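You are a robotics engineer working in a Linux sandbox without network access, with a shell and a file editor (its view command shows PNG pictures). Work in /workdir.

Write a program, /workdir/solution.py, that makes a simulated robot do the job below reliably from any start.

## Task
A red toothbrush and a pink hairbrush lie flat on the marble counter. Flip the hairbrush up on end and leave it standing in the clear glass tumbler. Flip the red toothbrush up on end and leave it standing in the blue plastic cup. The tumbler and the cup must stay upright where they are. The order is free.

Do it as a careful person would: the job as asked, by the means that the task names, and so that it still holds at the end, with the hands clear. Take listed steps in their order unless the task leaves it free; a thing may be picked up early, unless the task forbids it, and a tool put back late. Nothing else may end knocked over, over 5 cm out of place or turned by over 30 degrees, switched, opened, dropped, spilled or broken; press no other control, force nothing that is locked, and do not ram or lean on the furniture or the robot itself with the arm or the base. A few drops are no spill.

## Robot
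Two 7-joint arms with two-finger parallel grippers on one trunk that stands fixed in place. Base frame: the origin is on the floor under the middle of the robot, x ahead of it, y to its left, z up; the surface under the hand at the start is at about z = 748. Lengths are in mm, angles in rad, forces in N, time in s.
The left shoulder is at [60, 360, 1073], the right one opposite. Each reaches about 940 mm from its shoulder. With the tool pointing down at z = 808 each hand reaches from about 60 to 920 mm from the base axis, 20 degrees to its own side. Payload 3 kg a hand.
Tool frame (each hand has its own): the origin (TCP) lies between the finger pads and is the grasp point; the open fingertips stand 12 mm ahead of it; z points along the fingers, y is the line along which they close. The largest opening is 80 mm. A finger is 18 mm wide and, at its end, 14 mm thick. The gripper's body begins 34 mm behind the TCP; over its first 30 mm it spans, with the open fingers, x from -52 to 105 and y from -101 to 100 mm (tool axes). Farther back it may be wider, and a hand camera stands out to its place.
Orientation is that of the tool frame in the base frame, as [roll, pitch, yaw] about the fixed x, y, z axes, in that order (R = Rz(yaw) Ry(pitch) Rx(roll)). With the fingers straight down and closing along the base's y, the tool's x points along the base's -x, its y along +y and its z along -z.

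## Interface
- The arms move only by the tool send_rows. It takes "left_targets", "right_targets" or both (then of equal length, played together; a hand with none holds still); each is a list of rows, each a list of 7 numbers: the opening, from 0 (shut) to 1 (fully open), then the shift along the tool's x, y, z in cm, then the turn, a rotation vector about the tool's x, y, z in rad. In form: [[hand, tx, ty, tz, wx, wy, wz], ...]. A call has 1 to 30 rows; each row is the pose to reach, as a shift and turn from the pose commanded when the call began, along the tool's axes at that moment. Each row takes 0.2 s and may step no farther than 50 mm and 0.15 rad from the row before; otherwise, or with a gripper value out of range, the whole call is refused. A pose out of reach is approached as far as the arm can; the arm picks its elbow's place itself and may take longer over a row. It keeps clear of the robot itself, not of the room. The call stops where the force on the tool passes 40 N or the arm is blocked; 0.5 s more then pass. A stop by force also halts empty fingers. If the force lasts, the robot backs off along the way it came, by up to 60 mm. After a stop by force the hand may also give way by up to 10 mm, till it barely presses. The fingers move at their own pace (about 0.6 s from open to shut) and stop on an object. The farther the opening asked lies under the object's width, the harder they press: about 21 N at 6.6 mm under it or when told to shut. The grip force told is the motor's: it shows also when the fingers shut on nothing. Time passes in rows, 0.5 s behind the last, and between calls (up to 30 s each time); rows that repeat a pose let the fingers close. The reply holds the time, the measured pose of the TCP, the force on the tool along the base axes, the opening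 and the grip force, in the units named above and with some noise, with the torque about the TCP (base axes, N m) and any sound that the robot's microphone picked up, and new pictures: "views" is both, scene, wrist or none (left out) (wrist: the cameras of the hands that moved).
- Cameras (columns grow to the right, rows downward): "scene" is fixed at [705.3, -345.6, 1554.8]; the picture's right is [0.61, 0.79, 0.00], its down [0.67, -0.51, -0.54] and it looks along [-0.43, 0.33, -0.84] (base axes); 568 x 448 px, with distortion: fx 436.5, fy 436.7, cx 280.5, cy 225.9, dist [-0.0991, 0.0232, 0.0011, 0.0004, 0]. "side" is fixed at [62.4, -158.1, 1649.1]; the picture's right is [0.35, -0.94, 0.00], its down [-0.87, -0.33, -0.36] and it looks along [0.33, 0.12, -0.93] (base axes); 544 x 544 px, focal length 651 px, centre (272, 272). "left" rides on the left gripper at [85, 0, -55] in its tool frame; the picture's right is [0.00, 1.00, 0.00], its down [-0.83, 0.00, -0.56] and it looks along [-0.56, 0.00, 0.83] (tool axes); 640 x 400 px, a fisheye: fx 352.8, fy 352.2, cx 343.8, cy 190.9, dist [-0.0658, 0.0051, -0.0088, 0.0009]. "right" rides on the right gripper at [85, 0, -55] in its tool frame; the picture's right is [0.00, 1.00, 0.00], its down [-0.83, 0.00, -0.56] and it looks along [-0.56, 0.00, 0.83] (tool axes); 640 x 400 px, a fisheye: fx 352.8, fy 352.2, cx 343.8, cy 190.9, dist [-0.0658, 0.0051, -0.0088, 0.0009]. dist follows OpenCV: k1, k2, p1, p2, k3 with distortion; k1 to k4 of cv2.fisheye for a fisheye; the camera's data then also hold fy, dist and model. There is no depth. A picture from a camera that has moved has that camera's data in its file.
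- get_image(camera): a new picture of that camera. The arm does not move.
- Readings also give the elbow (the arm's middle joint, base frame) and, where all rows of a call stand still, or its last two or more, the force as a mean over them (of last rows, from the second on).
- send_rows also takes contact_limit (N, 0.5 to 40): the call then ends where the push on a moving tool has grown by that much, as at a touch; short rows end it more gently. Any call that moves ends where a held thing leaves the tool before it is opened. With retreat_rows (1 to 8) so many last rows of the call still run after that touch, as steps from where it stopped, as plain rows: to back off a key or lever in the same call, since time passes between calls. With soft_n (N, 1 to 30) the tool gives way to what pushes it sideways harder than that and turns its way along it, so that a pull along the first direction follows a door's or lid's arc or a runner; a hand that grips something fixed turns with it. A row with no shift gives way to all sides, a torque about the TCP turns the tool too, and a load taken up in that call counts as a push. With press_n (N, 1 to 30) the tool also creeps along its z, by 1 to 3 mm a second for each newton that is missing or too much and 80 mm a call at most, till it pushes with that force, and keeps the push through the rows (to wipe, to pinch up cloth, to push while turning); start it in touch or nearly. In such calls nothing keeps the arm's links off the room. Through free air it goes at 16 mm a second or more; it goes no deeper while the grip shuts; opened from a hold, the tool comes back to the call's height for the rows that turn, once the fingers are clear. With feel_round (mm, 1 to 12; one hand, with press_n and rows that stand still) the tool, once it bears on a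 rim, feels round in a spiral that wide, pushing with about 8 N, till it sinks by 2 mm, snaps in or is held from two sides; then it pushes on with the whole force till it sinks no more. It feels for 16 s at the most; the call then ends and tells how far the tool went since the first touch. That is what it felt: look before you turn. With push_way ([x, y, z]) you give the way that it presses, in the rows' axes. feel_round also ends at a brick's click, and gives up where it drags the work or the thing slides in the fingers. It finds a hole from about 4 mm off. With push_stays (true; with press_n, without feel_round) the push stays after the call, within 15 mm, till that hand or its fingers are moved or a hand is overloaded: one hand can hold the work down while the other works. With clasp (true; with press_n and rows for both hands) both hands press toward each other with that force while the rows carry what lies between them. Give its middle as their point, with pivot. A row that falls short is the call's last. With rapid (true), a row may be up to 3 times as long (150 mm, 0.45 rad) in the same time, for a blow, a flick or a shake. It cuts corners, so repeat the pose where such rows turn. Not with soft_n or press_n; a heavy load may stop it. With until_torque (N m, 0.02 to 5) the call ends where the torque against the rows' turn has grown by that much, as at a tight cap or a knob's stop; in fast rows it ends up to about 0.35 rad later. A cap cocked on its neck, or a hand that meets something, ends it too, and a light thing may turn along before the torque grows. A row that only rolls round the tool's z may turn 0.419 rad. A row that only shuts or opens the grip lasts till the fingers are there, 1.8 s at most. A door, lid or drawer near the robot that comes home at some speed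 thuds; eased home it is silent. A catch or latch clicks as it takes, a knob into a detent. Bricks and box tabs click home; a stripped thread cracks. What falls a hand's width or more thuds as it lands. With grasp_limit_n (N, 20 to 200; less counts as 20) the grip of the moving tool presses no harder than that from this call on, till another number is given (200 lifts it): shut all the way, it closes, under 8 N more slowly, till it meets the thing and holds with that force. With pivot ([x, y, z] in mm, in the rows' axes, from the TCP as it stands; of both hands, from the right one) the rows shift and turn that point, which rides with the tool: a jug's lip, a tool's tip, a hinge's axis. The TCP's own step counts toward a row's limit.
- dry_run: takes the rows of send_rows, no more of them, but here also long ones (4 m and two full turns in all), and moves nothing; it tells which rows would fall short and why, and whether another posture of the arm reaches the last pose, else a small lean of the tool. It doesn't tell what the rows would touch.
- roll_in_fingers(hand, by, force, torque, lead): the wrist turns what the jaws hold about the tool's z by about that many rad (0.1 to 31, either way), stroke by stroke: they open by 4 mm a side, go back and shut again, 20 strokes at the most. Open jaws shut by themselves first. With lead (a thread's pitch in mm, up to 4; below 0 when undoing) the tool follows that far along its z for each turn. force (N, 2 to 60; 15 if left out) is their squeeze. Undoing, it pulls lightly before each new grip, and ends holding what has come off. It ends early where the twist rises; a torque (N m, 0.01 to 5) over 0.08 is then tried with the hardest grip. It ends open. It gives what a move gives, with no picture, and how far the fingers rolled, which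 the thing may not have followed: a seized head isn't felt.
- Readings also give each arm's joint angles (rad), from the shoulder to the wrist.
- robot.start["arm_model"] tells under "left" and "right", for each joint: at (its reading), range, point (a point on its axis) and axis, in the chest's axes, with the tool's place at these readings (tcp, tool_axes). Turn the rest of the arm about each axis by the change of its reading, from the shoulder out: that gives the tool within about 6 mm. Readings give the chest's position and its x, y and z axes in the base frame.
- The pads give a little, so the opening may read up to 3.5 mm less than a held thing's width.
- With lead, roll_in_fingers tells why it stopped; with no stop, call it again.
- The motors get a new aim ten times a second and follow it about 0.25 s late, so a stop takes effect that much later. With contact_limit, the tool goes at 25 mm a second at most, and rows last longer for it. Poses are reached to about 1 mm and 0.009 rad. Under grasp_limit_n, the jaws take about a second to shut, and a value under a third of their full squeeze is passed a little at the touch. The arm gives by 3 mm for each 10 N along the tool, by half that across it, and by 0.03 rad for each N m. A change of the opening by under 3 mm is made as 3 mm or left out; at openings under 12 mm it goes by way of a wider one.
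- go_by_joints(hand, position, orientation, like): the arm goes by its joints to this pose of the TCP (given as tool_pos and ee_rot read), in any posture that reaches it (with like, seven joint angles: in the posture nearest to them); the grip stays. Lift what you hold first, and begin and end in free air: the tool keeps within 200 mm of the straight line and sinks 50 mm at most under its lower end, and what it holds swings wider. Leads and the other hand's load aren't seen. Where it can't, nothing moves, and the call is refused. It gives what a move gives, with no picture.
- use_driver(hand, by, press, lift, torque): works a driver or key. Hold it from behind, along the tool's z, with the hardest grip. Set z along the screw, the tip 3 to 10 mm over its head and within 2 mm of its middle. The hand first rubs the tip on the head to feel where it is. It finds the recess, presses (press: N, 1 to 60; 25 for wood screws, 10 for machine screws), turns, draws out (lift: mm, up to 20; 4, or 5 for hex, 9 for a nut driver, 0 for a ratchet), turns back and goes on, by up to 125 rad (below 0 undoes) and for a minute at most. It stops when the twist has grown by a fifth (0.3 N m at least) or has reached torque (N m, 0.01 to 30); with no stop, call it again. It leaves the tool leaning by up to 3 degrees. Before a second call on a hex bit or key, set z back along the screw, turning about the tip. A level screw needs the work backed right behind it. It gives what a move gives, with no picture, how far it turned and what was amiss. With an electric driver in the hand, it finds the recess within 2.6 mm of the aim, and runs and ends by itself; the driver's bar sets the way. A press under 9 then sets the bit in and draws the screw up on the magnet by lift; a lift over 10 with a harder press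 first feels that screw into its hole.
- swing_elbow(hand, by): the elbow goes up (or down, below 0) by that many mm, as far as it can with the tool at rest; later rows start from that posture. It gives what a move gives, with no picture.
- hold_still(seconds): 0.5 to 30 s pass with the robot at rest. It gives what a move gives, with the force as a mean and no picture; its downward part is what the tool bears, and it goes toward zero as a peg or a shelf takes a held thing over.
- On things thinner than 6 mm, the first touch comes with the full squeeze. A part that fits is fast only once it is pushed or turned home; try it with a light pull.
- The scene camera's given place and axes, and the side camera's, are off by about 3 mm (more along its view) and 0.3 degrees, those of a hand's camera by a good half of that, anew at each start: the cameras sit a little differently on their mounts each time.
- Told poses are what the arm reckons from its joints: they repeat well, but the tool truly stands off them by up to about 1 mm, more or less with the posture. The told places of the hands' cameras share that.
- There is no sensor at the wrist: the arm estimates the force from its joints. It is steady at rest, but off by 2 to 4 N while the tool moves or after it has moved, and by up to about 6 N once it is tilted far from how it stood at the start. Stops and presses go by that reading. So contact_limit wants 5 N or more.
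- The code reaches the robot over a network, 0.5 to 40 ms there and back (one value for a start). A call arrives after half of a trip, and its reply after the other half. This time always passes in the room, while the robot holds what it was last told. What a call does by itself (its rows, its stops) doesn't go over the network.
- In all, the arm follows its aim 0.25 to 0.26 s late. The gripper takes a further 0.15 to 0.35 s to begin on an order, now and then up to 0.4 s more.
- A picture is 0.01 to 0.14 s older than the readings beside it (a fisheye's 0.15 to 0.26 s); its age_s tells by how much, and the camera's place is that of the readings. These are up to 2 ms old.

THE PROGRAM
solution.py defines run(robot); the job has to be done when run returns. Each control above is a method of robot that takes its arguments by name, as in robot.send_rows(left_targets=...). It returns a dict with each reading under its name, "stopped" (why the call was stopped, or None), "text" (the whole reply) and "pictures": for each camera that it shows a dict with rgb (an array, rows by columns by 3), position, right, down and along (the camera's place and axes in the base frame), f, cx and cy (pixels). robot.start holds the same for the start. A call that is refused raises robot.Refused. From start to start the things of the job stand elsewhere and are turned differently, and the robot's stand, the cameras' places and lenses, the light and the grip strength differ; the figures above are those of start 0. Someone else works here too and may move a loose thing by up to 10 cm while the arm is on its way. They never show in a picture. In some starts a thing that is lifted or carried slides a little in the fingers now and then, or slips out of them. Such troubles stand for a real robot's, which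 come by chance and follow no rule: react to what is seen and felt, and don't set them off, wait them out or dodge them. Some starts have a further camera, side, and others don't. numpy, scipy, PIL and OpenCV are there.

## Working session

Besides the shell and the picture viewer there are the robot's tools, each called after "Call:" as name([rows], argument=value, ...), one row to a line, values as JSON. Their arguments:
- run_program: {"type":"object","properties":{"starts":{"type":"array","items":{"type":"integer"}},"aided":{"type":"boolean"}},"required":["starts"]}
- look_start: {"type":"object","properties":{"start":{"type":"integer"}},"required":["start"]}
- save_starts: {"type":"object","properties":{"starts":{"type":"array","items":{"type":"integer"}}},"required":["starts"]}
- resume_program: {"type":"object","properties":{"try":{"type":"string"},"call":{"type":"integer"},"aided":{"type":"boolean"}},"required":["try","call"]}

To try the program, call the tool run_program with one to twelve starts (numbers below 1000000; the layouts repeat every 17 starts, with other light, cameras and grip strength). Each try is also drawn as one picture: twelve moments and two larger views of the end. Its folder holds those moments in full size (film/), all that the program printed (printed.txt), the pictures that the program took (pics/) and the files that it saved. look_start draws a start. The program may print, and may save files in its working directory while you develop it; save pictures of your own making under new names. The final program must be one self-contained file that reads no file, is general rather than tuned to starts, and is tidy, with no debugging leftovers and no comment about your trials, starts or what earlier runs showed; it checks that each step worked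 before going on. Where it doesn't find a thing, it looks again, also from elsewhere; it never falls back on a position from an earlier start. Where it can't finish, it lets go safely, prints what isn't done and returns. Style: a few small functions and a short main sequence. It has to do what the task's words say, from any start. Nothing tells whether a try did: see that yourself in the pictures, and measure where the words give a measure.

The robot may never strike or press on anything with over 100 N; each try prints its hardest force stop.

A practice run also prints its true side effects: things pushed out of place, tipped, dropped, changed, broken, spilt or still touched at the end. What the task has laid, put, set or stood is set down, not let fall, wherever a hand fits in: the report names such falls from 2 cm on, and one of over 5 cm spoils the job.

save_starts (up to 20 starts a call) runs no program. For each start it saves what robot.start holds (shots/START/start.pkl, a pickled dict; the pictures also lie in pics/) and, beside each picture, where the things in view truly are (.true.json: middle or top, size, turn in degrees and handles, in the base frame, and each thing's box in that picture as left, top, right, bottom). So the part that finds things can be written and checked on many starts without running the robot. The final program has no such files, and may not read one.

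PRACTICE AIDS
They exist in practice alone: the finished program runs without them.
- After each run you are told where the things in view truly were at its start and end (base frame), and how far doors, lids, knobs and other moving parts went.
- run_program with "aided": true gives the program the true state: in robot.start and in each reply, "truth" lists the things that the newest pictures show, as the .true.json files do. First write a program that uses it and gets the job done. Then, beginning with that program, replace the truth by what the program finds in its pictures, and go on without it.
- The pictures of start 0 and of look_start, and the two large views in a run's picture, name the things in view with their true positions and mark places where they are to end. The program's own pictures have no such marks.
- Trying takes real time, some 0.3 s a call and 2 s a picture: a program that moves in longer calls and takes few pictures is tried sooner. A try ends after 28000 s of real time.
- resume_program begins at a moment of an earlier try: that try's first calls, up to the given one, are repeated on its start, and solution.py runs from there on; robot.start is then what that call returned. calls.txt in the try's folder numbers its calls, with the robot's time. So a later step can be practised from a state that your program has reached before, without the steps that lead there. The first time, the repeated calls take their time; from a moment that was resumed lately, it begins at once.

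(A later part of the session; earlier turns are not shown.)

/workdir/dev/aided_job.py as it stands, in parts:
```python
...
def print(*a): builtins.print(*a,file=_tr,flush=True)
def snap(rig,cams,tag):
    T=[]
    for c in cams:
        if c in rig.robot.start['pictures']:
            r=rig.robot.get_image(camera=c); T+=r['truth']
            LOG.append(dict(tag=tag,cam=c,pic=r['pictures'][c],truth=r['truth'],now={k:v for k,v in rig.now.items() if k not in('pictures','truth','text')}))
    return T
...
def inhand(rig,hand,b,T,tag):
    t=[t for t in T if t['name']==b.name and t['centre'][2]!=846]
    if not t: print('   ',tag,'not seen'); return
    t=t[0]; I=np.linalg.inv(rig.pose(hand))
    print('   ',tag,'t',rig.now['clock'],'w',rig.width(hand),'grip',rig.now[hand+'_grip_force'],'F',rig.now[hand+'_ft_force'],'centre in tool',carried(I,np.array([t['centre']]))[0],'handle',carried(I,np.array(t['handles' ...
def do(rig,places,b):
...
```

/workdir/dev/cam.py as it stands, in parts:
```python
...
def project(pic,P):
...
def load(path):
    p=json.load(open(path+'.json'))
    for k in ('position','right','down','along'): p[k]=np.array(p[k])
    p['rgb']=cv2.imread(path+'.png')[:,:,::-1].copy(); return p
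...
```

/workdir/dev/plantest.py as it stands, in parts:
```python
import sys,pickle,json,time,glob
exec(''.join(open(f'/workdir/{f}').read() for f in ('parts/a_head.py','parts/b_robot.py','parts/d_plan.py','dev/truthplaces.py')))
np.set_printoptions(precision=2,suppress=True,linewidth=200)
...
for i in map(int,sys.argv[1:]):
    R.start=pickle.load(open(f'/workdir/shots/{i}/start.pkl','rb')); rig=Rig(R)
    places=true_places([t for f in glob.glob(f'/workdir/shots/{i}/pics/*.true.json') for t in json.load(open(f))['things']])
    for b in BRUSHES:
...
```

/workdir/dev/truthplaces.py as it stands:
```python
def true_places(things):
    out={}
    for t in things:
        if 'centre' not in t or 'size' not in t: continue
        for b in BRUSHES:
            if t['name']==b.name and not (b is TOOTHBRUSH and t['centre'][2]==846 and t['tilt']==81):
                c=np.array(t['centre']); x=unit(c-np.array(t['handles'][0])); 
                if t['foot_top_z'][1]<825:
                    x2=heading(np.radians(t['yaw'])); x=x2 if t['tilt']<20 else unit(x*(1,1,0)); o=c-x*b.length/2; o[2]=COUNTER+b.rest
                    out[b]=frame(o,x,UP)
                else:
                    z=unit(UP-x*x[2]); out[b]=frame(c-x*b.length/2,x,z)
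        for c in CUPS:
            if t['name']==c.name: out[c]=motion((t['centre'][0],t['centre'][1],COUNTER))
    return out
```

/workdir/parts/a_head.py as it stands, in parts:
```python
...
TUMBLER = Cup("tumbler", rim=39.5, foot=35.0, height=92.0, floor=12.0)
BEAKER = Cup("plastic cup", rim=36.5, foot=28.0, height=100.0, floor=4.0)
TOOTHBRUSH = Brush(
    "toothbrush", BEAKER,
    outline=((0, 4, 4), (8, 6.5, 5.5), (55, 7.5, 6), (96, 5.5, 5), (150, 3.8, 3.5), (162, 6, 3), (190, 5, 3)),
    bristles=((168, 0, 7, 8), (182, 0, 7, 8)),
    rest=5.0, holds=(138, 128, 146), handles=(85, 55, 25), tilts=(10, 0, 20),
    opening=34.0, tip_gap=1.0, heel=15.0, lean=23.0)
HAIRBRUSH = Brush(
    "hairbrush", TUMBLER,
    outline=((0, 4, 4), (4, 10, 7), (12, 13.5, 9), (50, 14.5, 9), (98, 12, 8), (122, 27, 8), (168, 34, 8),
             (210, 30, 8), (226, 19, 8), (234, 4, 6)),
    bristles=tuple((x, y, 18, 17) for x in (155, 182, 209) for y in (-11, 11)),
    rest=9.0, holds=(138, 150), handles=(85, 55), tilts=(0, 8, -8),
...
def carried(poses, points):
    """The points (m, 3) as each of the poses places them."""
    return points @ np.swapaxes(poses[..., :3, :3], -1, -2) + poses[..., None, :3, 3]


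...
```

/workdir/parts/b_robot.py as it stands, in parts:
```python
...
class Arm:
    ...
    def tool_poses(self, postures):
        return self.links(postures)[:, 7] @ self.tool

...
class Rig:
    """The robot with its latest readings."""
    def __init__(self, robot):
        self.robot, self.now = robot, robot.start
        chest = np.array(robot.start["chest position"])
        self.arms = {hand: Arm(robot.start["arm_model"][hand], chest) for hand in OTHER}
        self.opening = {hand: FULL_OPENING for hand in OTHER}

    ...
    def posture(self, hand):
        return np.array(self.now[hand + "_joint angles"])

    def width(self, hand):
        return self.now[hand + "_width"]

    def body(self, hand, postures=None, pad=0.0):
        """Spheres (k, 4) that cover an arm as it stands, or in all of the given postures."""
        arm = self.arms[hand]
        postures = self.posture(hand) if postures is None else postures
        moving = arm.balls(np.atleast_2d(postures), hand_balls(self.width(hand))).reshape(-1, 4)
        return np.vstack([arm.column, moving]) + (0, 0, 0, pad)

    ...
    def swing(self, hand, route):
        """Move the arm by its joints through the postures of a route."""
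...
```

```bash
cd /workdir; for d in runs/007*; do echo $d; cut -c1-200 $d/trace.txt | sed 's/centre in tool/c/; s/handle/h/; s/None$//; s/F \[[^]]*\]//;s/ftz \[[^]]*\]//; s/  */ /g'; done
```

```text
runs/007_start13
moved
 d60 tilt0 w0 14.0 z 881 t 20.9 w 14.0 grip 44.0 c [35.79 -0.41 3.63] h [-2.28 -0.16 8.7 ] tilt 0 
 d138 tilt10 w0 7.3 z 882 t 34.7 w 7.3 grip 43.7 c [-43.82 -0.39 14.76] h [-80.15 0.35 25.17] tilt 1 
 d60 tilt0 w0 14.0 z 881 t 48.8 w 14.0 grip 44.2 c [34.54 -0.26 5.23] h [-3.53 -0.17 9.31] tilt 2 
 d138 tilt10 w0 7.0 z 883 t 62.9 w 7.0 grip 44.3 c [-42.66 -0.23 14.65] h [-78.96 0.81 25.13] tilt 1 
 d60 tilt0 w0 14.0 z 881 t 76.7 w 14.0 grip 44.3 c [34.9 -0.11 4.33] h [-3.17 -0.11 8.41] tilt 0 
 d138 tilt10 w0 7.0 z 883 t 90.4 w 7.0 grip 43.9 c [-42.73 -0.28 14.6 ] h [-79.5 -0.2 25.28] tilt 1 
 d60 tilt0 w0 14.0 z 882 t 104.2 w 14.0 grip 44.2 c [34.86 -0.17 4.53] h [-3.21 -0.01 8.61] tilt 0 
 d138 tilt10 w0 0.0 z 882 t 118.4 w 0.0 grip 33.4 c [-21.99 0.39 132.29] h [-58.78 0.44 142.9 ] tilt 0 
 d60 tilt0 w0 14.0 z 880 t 128.3 w 0.0 grip 33.9 c [ 33.39 -1.31 124.01] h [ -4.68 -1.18 128.13] tilt 0 stopped in row 6 (right hand): the
 d138 tilt10 w0 7.3 z 762 t 137.6 w 7.3 grip 44.2 c [-44.34 -0.13 13.16] h [-80.63 0.02 23.75] tilt 1 stopped in row 2 (right hand): th
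 d60 tilt0 w0 14.0 z 881 t 149.7 w 14.0 grip 43.7 c [35.45 -0.96 4.66] h [-2.97 0.58 8.81] tilt 0 
 d138 tilt10 w0 0.0 z 882 t 163.8 w 0.0 grip 33.6 c [-22.71 -0.29 131.78] h [-59.04 0.57 142.18] tilt 0 
 d60 tilt0 w0 14.0 z 881 t 174.0 w 14.0 grip 43.9 c [35.08 -0.3 6.03] h [-3. -0.19 9.11] tilt 3 
 d138 tilt10 w0 0.0 z 882 t 187.7 w 0.0 grip 33.2 c [-23.01 0.05 132.34] h [-59.83 0.24 142.83] tilt 0 
 d60 tilt0 w0 14.0 z 881 t 197.9 w 14.0 grip 44.5 c [33.26 0.42 8.43] h [-5.31 -0.46 9.63] tilt 6 
 d138 tilt10 w0 7.3 z 882 t 212.7 w 7.3 grip 44.4 c [-42.51 0.59 12.93] h [-79.28 0.48 23.61] tilt 1 
 d138 tilt8 w0 60.9 z 884 t 235.0 w 58.1 grip 41.3 c [-14.32 -0.37 -1.56] h [-81.92 -0.45 19.87] tilt 1 
 d168 tilt0 w0 67.2 z 883 t 248.4 w 67.2 grip 44.5 c [-52.15 -1.08 -4.69] h [-122.58 -0.35 6.45] tilt 3 
 d138 tilt8 w0 60.9 z 884 t 262.0 w 60.9 grip 43.8 c [-23.53 -0.37 -0.31] h [-91.02 1.02 20.02] tilt 3 
 d168 tilt0 w0 67.2 z 883 t 275.8 w 67.2 grip 43.7 c [-50.64 -0.36 -4.7 ] h [-120.27 0.94 6.3 ] tilt 3 
 d138 tilt8 w0 61.2 z 884 t 289.5 w 59.1 grip 35.8 c [-17.43 -0.79 -1.28] h [-84.96 -0.97 20.35] tilt 1 
 d168 tilt0 w0 67.2 z 883 t 303.4 w 67.2 grip 44.4 c [-51.96 -0.84 -4.31] h [-121.62 0.53 6.41] tilt 3 
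```

```bash
cd /workdir; python3 -c "
import pickle
for e in pickle.load(open('runs/007_start13/log.pkl','rb')):
    n=e['now']
    if 104<n['clock']<140: print(e['tag'],n['clock'],n['right_tool_pos'],n['right_joint angles'],n['right_ft_force'],n['right_width'],[(t['centre'],t['yaw'],t['tilt']) for t in e['truth'] if t['name']=='toothbrush'],n['stopped'])
" ; awk '$2>108 && $2<140' runs/007_start13/calls.txt | tr '\n' ';'
```

```text
84 109.2 s send_rows;85 110.9 s send_rows;86 110.9 s get_image;87 112.7 s send_rows;88 112.7 s get_image;89 114.8 s send_rows;90 116.9 s send_rows;91 118.4 s send_rows;92 118.4 s get_image;93 120.4 s send_rows;94 121.3 s send_rows;95 121.3 s get_image;96 123.0 s send_rows;97 123.0 s get_image;98 124.9 s send_rows;99 126.8 s send_rows;100 128.3 s send_rows;101 128.4 s get_image;102 130.3 s send_rows;103 131.2 s send_rows;104 131.2 s get_image;105 132.9 s send_rows;106 133.0 s get_image;107 134.9 s send_rows;108 136.8 s send_rows;109 137.6 s send_rows;110 137.6 s get_image;111 138.5 s send_rows;112 139.8 s send_rows;Traceback (most recent call last):
  File "<string>", line 3, in <module>
    for e in pickle.load(open('runs/007_start13/log.pkl','rb')):
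                         ~~~~^^^^^^^^^^^^^^^^^^^^^^^^^^^^^^^^^
FileNotFoundError: [Errno 2] No such file or directory: 'runs/007_start13/log.pkl'
```

```bash
cd /workdir; cat > solution.py <<'EOF'
def run(robot):
    s=robot.start
    def show(r): print(r['stopped'],r['right_tool_pos'],r['right_ee_rot'],r['right_ft_force'],r['right_width'],r['right_grip_force'])
    show(s)
    r=robot.get_image(camera='right'); print([t for t in r['truth'] if t['name']=='toothbrush'])
    for k in range(2):
        show(robot.send_rows(right_targets=[[0,0,0,0,0,0,0]]*5,views='wrist'))
    r=robot.get_image(camera='right'); print([t for t in r['truth'] if t['name']=='toothbrush'])
EOF
```

```text
(no output)
```

Call:
resume_program(try="runs/007_start13", call=89, aided=true)

```text
start 13: the program ran to its end; ended at 118 s after 4 calls; force stops 1, the hardest at 40 N; side effects: none; picture: runs/008_start13/film.png
truly, at the start (base frame, mm): hairbrush middle [499.0, 354.0, 768.0], turned 34.0 degrees; tumbler top [539.0, 95.0, 760.0], turned -2.0 degrees; toothbrush middle [445.0, -309.0, 756.0], turned -55.0 degrees; beaker top [408.0, -47.0, 752.0], turned 97.0 degrees; tumbler middle [539.0, 95.0, 794.0], turned -2.0 degrees; plastic cup middle [408.0, -47.0, 798.0], turned 97.0 degrees; blue cloth middle [709.0, -384.0, 749.0], its own corners [[562.0, -529.0, 749.0], [843.0, -531.0, 749.0], [851.0, -248.0, 749.0], [569.0, -245.0, 749.0]], 100% lying open; top vanity drawer middle [598.0, -233.0, 653.0], slid to 0.0 (shut 0.0, open 575.0); bar of soap middle [885.0, -150.0, 772.0], turned -81.0 degrees; soap dish middle [885.0, -150.0, 760.0], turned -85.0 degrees; lid middle [995.0, -135.0, 949.0], turned -80.0 degrees; sponge middle [898.0,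 -287.0, 764.0]
truly, at the end (base frame, mm): hairbrush middle [499.0, 354.0, 768.0], turned 34.0 degrees; tumbler top [539.0, 95.0, 760.0], turned -2.0 degrees; toothbrush middle [482.0, -248.0, 756.0], turned -30.0 degrees; beaker top [408.0, -47.0, 752.0], turned 97.0 degrees; top vanity drawer middle [598.0, -233.0, 653.0], slid to 0.0 (shut 0.0, open 575.0); blue cloth middle [709.0, -384.0, 749.0], its own corners [[562.0, -529.0, 749.0], [843.0, -531.0, 749.0], [851.0, -248.0, 749.0], [569.0, -245.0, 749.0]], 100% lying open; plastic cup middle [408.0, -47.0, 798.0], turned 97.0 degrees; second vanity drawer middle [598.0, -233.0, 538.0], slid to 0.0 (shut 0.0, open 575.0); tumbler middle [539.0, 95.0, 794.0], turned -2.0 degrees; third vanity drawer middle [598.0, -233.0, 423.0], slid to 0.0 (shut 0.0, open 575.0); sponge middle [898.0, -287.0, 764.0]; bar of soap middle [885.0, -150.0, 772.0], turned -81.0 degrees; soap dish middle [885.0, -150.0, 760.0], turned -85.0 degrees; nail brush middle [878.0, -492.0, 765.0], turned -88.0 degrees
truly, parts that move: top vanity drawer slides from 0 (shut) to 575 (open) mm: 0 at the start, 0 to 0 on the way, 0 at the end; second vanity drawer slides from 0 (shut) to 575 (open) mm: 0 at the start, 0 to 0 on the way, 0 at the end; third vanity drawer slides from 0 (shut) to 575 (open) mm: 0 at the start, 0 to 0 on the way, 0 at the end
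stopped in row 2 (right hand): the arm was blocked (forearm on something outside); the commanded pose is now the measured one [520.2, -269.6, 783.6] [3.14, 0.169, -0.532] [-1.0, -0.8, -0.2] 33.9 0.0
[{'name': 'toothbrush', 'centre': [482.0, -248.0, 756.0], 'size': [190.0, 15.0, 17.0], 'yaw': -30.0, 'tilt': 0, 'foot_top_z': [748.0, 765.0], 'handles': [[449.0, -229.0, 752.0]]}]
None [520.1, -269.4, 783.9] [3.14, 0.169, -0.532] [-0.8, -0.4, -0.6] 0.0 33.6
None [520.1, -269.4, 783.9] [3.141, 0.169, -0.532] [-0.6, -0.4, -0.7] 0.0 34.0
[{'name': 'toothbrush', 'centre': [482.0, -248.0, 756.0], 'size': [190.0, 15.0, 17.0], 'yaw': -30.0, 'tilt': 0, 'foot_top_z': [748.0, 765.0], 'handles': [[449.0, -229.0, 752.0]]}]
```

```bash
cd /workdir; cat > dev/t.py <<'EOF'
def run(robot):
    import builtins
    S=dict(robot.start)
    print=builtins.print
    class P: pass
    P.start=pickle.load(open('/workdir/shots/16/start.pkl','rb')); rig=Rig(P); rig.robot=robot; rig.now=S; rig.opening['right']=0
    import json,glob
    places=true_places([t for f in glob.glob('/workdir/shots/16/pics/*.true.json') for t in json.load(open(f))['things']])
    h='right'; arm=rig.arms[h]; q0=rig.posture(h); q1=np.array([-0.01,0.42,0.42,1.94,1.48,0.99,-2.28])
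    print(q0); Q=np.linspace(q0,q1,9); print(arm.tool_poses(Q)[:,:3,3].round())
    for k in (8,4,6,8):
        try: rig.swing(h,[Q[k]]); print(k,'ok',rig.now['clock'],rig.width(h),rig.posture(h)-Q[k])
        except Setback as e: print(k,e)
EOF
cat parts/a_head.py parts/b_robot.py parts/d_plan.py dev/truthplaces.py dev/aided_job.py dev/t.py > solution.py
```

```text
(no output)
```

Call:
resume_program(try="runs/005_start16", call=38, aided=true)

```text
start 16: the program ran to its end; ended at 44 s after 4 calls; force stops 0; side effects: spare toothbrush is still touched; picture: runs/009_start16/film.png
truly, at the start (base frame, mm): hairbrush middle [574.0, 280.0, 768.0], turned 88.0 degrees; tumbler top [440.0, -10.0, 760.0], turned -158.0 degrees; toothbrush middle [472.0, -399.0, 756.0], turned -58.0 degrees; beaker top [625.0, 0.0, 752.0], turned 146.0 degrees; plastic cup middle [625.0, 0.0, 798.0], turned 146.0 degrees; tumbler middle [440.0, -10.0, 794.0], turned -158.0 degrees
truly, at the end (base frame, mm): hairbrush middle [574.0, 280.0, 768.0], turned 88.0 degrees; tumbler top [440.0, -10.0, 760.0], turned -158.0 degrees; toothbrush middle [623.0, 12.0, 981.0], turned 92.0 degrees; beaker top [625.0, 0.0, 752.0], turned 146.0 degrees; plastic cup middle [625.0, 0.0, 798.0], turned 146.0 degrees; tumbler middle [440.0, -10.0, 794.0], turned -158.0 degrees
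truly, parts that move: top vanity drawer slides from 0 (shut) to 575 (open) mm: 0 at the start, 0 to 0 on the way, 0 at the end
[-0.1   0.09 -0.1   2.49  0.21  0.69  0.62]
[[ 498. -435.  882.]
 [ 526. -391.  886.]
 [ 550. -341.  892.]
 [ 571. -286.  901.]
 [ 589. -227.  914.]
 [ 603. -167.  931.]
 [ 613. -106.  954.]
 [ 620.  -47.  982.]
 [ 624.    9. 1016.]]
8 the right arm was refused its way: it found no way there; nothing moved
4 ok 40.3 7.9 [-0.    0.    0.01  0.   -0.   -0.   -0.  ]
6 ok 42.0 7.9 [ 0.  0. -0. -0.  0. -0.  0.]
8 ok 43.7 7.9 [-0.02  0.01  0.03 -0.   -0.01 -0.01  0.  ]
```

Call:
save_starts(starts=[17,18,19,20,21,22,23,24,25,26,27,28,29,30,31,32,33,34,35,36])

```text
shots/17: start.pkl, pics/000_scene.true.json, pics/000_right.true.json, pics/000_left.true.json, pics/000_side.true.json
shots/18: start.pkl, pics/000_scene.true.json, pics/000_right.true.json, pics/000_left.true.json, pics/000_side.true.json
shots/19: start.pkl, pics/000_scene.true.json, pics/000_right.true.json, pics/000_left.true.json, pics/000_side.true.json
shots/20: start.pkl, pics/000_scene.true.json, pics/000_right.true.json, pics/000_left.true.json, pics/000_side.true.json
shots/21: start.pkl, pics/000_scene.true.json, pics/000_right.true.json, pics/000_left.true.json, pics/000_side.true.json
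shots/22: start.pkl, pics/000_scene.true.json, pics/000_right.true.json, pics/000_left.true.json, pics/000_side.true.json
shots/23: start.pkl, pics/000_scene.true.json, pics/000_right.true.json, pics/000_left.true.json, pics/000_side.true.json
shots/24: start.pkl, pics/000_scene.true.json, pics/000_right.true.json, pics/000_left.true.json, pics/000_side.true.json
shots/25: start.pkl, pics/000_scene.true.json, pics/000_right.true.json, pics/000_left.true.json, pics/000_side.true.json
shots/26: start.pkl, pics/000_scene.true.json, pics/000_right.true.json, pics/000_left.true.json, pics/000_side.true.json
shots/27: start.pkl, pics/000_scene.true.json, pics/000_right.true.json, pics/000_left.true.json, pics/000_side.true.json
shots/28: start.pkl, pics/000_scene.true.json, pics/000_right.true.json, pics/000_left.true.json, pics/000_side.true.json
shots/29: start.pkl, pics/000_scene.true.json, pics/000_right.true.json, pics/000_left.true.json, pics/000_side.true.json
shots/30: start.pkl, pics/000_scene.true.json, pics/000_right.true.json, pics/000_left.true.json, pics/000_side.true.json
shots/31: start.pkl, pics/000_scene.true.json, pics/000_right.true.json, pics/000_left.true.json, pics/000_side.true.json
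shots/32: start.pkl, pics/000_scene.true.json, pics/000_right.true.json, pics/000_left.true.json, pics/000_side.true.json
shots/33: start.pkl, pics/000_scene.true.json, pics/000_right.true.json, pics/000_left.true.json, pics/000_side.true.json
shots/34: start.pkl, pics/000_scene.true.json, pics/000_right.true.json, pics/000_left.true.json, pics/000_side.true.json
shots/35: start.pkl, pics/000_scene.true.json, pics/000_right.true.json, pics/000_left.true.json, pics/000_side.true.json
shots/36: start.pkl, pics/000_scene.true.json, pics/000_right.true.json, pics/000_left.true.json, pics/000_side.true.json
```

Call:
save_starts(starts=[37,38,39,40,41,42,43,44,45,46,47,48,49,50,51,52,53,54,55,56])

```text
shots/37: start.pkl, pics/000_scene.true.json, pics/000_right.true.json, pics/000_left.true.json, pics/000_side.true.json
shots/38: start.pkl, pics/000_scene.true.json, pics/000_right.true.json, pics/000_left.true.json, pics/000_side.true.json
shots/39: start.pkl, pics/000_scene.true.json, pics/000_right.true.json, pics/000_left.true.json, pics/000_side.true.json
shots/40: start.pkl, pics/000_scene.true.json, pics/000_right.true.json, pics/000_left.true.json, pics/000_side.true.json
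shots/41: start.pkl, pics/000_scene.true.json, pics/000_right.true.json, pics/000_left.true.json, pics/000_side.true.json
shots/42: start.pkl, pics/000_scene.true.json, pics/000_right.true.json, pics/000_left.true.json, pics/000_side.true.json
shots/43: start.pkl, pics/000_scene.true.json, pics/000_right.true.json, pics/000_left.true.json, pics/000_side.true.json
shots/44: start.pkl, pics/000_scene.true.json, pics/000_right.true.json, pics/000_left.true.json, pics/000_side.true.json
shots/45: start.pkl, pics/000_scene.true.json, pics/000_right.true.json, pics/000_left.true.json, pics/000_side.true.json
shots/46: start.pkl, pics/000_scene.true.json, pics/000_right.true.json, pics/000_left.true.json, pics/000_side.true.json
shots/47: start.pkl, pics/000_scene.true.json, pics/000_right.true.json, pics/000_left.true.json, pics/000_side.true.json
shots/48: start.pkl, pics/000_scene.true.json, pics/000_right.true.json, pics/000_left.true.json, pics/000_side.true.json
shots/49: start.pkl, pics/000_scene.true.json, pics/000_right.true.json, pics/000_left.true.json, pics/000_side.true.json
shots/50: start.pkl, pics/000_scene.true.json, pics/000_right.true.json, pics/000_left.true.json, pics/000_side.true.json
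shots/51: start.pkl, pics/000_scene.true.json, pics/000_right.true.json, pics/000_left.true.json, pics/000_side.true.json
shots/52: start.pkl, pics/000_scene.true.json, pics/000_right.true.json, pics/000_left.true.json, pics/000_side.true.json
shots/53: start.pkl, pics/000_scene.true.json, pics/000_right.true.json, pics/000_left.true.json, pics/000_side.true.json
shots/54: start.pkl, pics/000_scene.true.json, pics/000_right.true.json, pics/000_left.true.json, pics/000_side.true.json
shots/55: start.pkl, pics/000_scene.true.json, pics/000_right.true.json, pics/000_left.true.json, pics/000_side.true.json
shots/56: start.pkl, pics/000_scene.true.json, pics/000_right.true.json, pics/000_left.true.json, pics/000_side.true.json
```

```bash
cd /workdir; cat > dev/colours.py <<'EOF'
import sys,pickle,json,time,glob
sys.path.insert(0,'/workdir/dev')
from cam import project
exec(''.join(open(f'/workdir/{f}').read() for f in ('parts/a_head.py','parts/b_robot.py','dev/truthplaces.py')))
class R: pass
def hidden(p,P,B):
    d=P-p['position']; L=np.linalg.norm(d,axis=1); d=d/L[:,None]; c=B[:,:3]-p['position']; t=d@c.T
    return (((c**2).sum(1)-t**2<B[:,3]**2)&(t>0)&(t<L[:,None])&((c**2).sum(1)>B[:,3]**2)).any(1)
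im=np.full((800,1100,3),255,np.uint8); cols=dict(red=(0,0,255),pink=(255,0,255),white=(128,128,128),blue=(255,0,0),cloth=(255,200,0),counter=(0,160,200),pad=(0,0,0))
stats={k:[] for k in cols}; refs=[]; nos=[]
for i in range(57):
    R.start=s=pickle.load(open(f'/workdir/shots/{i}/start.pkl','rb')); rig=Rig(R)
    if 'side' not in s['pictures']: nos.append(i)
    th=[t for f in glob.glob(f'/workdir/shots/{i}/pics/*.true.json') for t in json.load(open(f))['things']]
    pl=true_places(th); B=np.vstack([rig.body('left'),rig.body('right')])
    for c,p in s['pictures'].items():
        img=np.log(cv2.GaussianBlur(p['rgb'].astype(np.float32),(0,0),0.8)+5); F=np.dstack([img[...,0]-img[...,1],img[...,2]-img[...,1],img[...,1]])
        def samp(P):
            P=np.array(P,float); u,v,ok=project(p,P); ok=ok&(u>1)&(v>1)&(u<F.shape[1]-2)&(v<F.shape[0]-2)&~hidden(p,P,B)
            return F[np.round(v[ok]).astype(int),np.round(u[ok]).astype(int)]
        C=samp([(x,y,748) for x in range(300,700,20) for y in range(-400,400,20)])
        if len(C)<30: continue
        C2=C[C[:,2]>=np.percentile(C[:,2],40)]; ref=np.median(C2,0); refs.append(ref)
        pts=dict(red=carried(pl[TOOTHBRUSH],np.array([(60,0,4.)])),white=carried(pl[TOOTHBRUSH],np.array([(120,0,2.)])),pink=carried(pl[HAIRBRUSH],np.array([(50,0,5.),(115,0,5)])),pad=carried(pl[HAIRBRUSH],np.array([(180,0,15.)])),
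           blue=pl[BEAKER][:3,3]+np.array([(0,0,60),(0,0,100)]),cloth=[t['centre'] for t in th if t['name']=='blue cloth'][:1] or [(0,0,1e4)],counter=pl[TUMBLER][:3,3]+np.array([(0,-60,0),(60,0,0)]))
        for k,P in pts.items():
            if k in('red','white') and c in('scene','side'):
                P=P+np.array([(x,y,0) for x in range(-6,7,2) for y in range(-6,7,2)]); S=samp(P)
                S=S[[np.argmax(S[:,0] if k=='red' else S[:,1])]] if len(S) else S
            else: S=samp(P)
            for f in S-ref:
                stats[k].append(f); cv2.circle(im,(int(450+f[0]*400),int(680-f[1]*400)),3,cols[k],-1 if c in('left','right') else 1)
for v in np.arange(-1,1.6,0.25):
    cv2.line(im,(int(450+v*400),0),(int(450+v*400),800),(220,220,220)); cv2.putText(im,'%.2f'%v,(int(450+v*400),795),0,0.4,(0,0,0))
    cv2.line(im,(0,int(680-v*400)),(1100,int(680-v*400)),(220,220,220)); cv2.putText(im,'%.2f'%v,(0,int(680-v*400)),0,0.4,(0,0,0))
cv2.imwrite('/workdir/pics/a.png',im)
np.set_printoptions(precision=2,suppress=True)
print('no side',nos); print('ref',np.percentile(refs,[0,10,50,90,100],axis=0).T)
for k,v in stats.items(): print(k,np.percentile(v,[5,50,95],axis=0).T.tolist().__repr__() and np.percentile(v,[5,50,95],axis=0).T.ravel())
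EOF
python3 dev/colours.py
```

```text
Traceback (most recent call last):
  File "/workdir/dev/colours.py", line 25, in <module>
    blue=pl[BEAKER][:3,3]+np.array([(0,0,60),(0,0,100)]),cloth=[t['centre'] for t in th if t['name']=='blue cloth'][:1] or [(0,0,1e4)],counter=pl[TUMBLER][:3,3]+np.array([(0,-60,0),(60,0,0)]))
                                                                                                                                               ~~^^^^^^^^^
KeyError: Cup(name='tumbler', rim=39.5, foot=35.0, height=92.0, floor=12.0)
```

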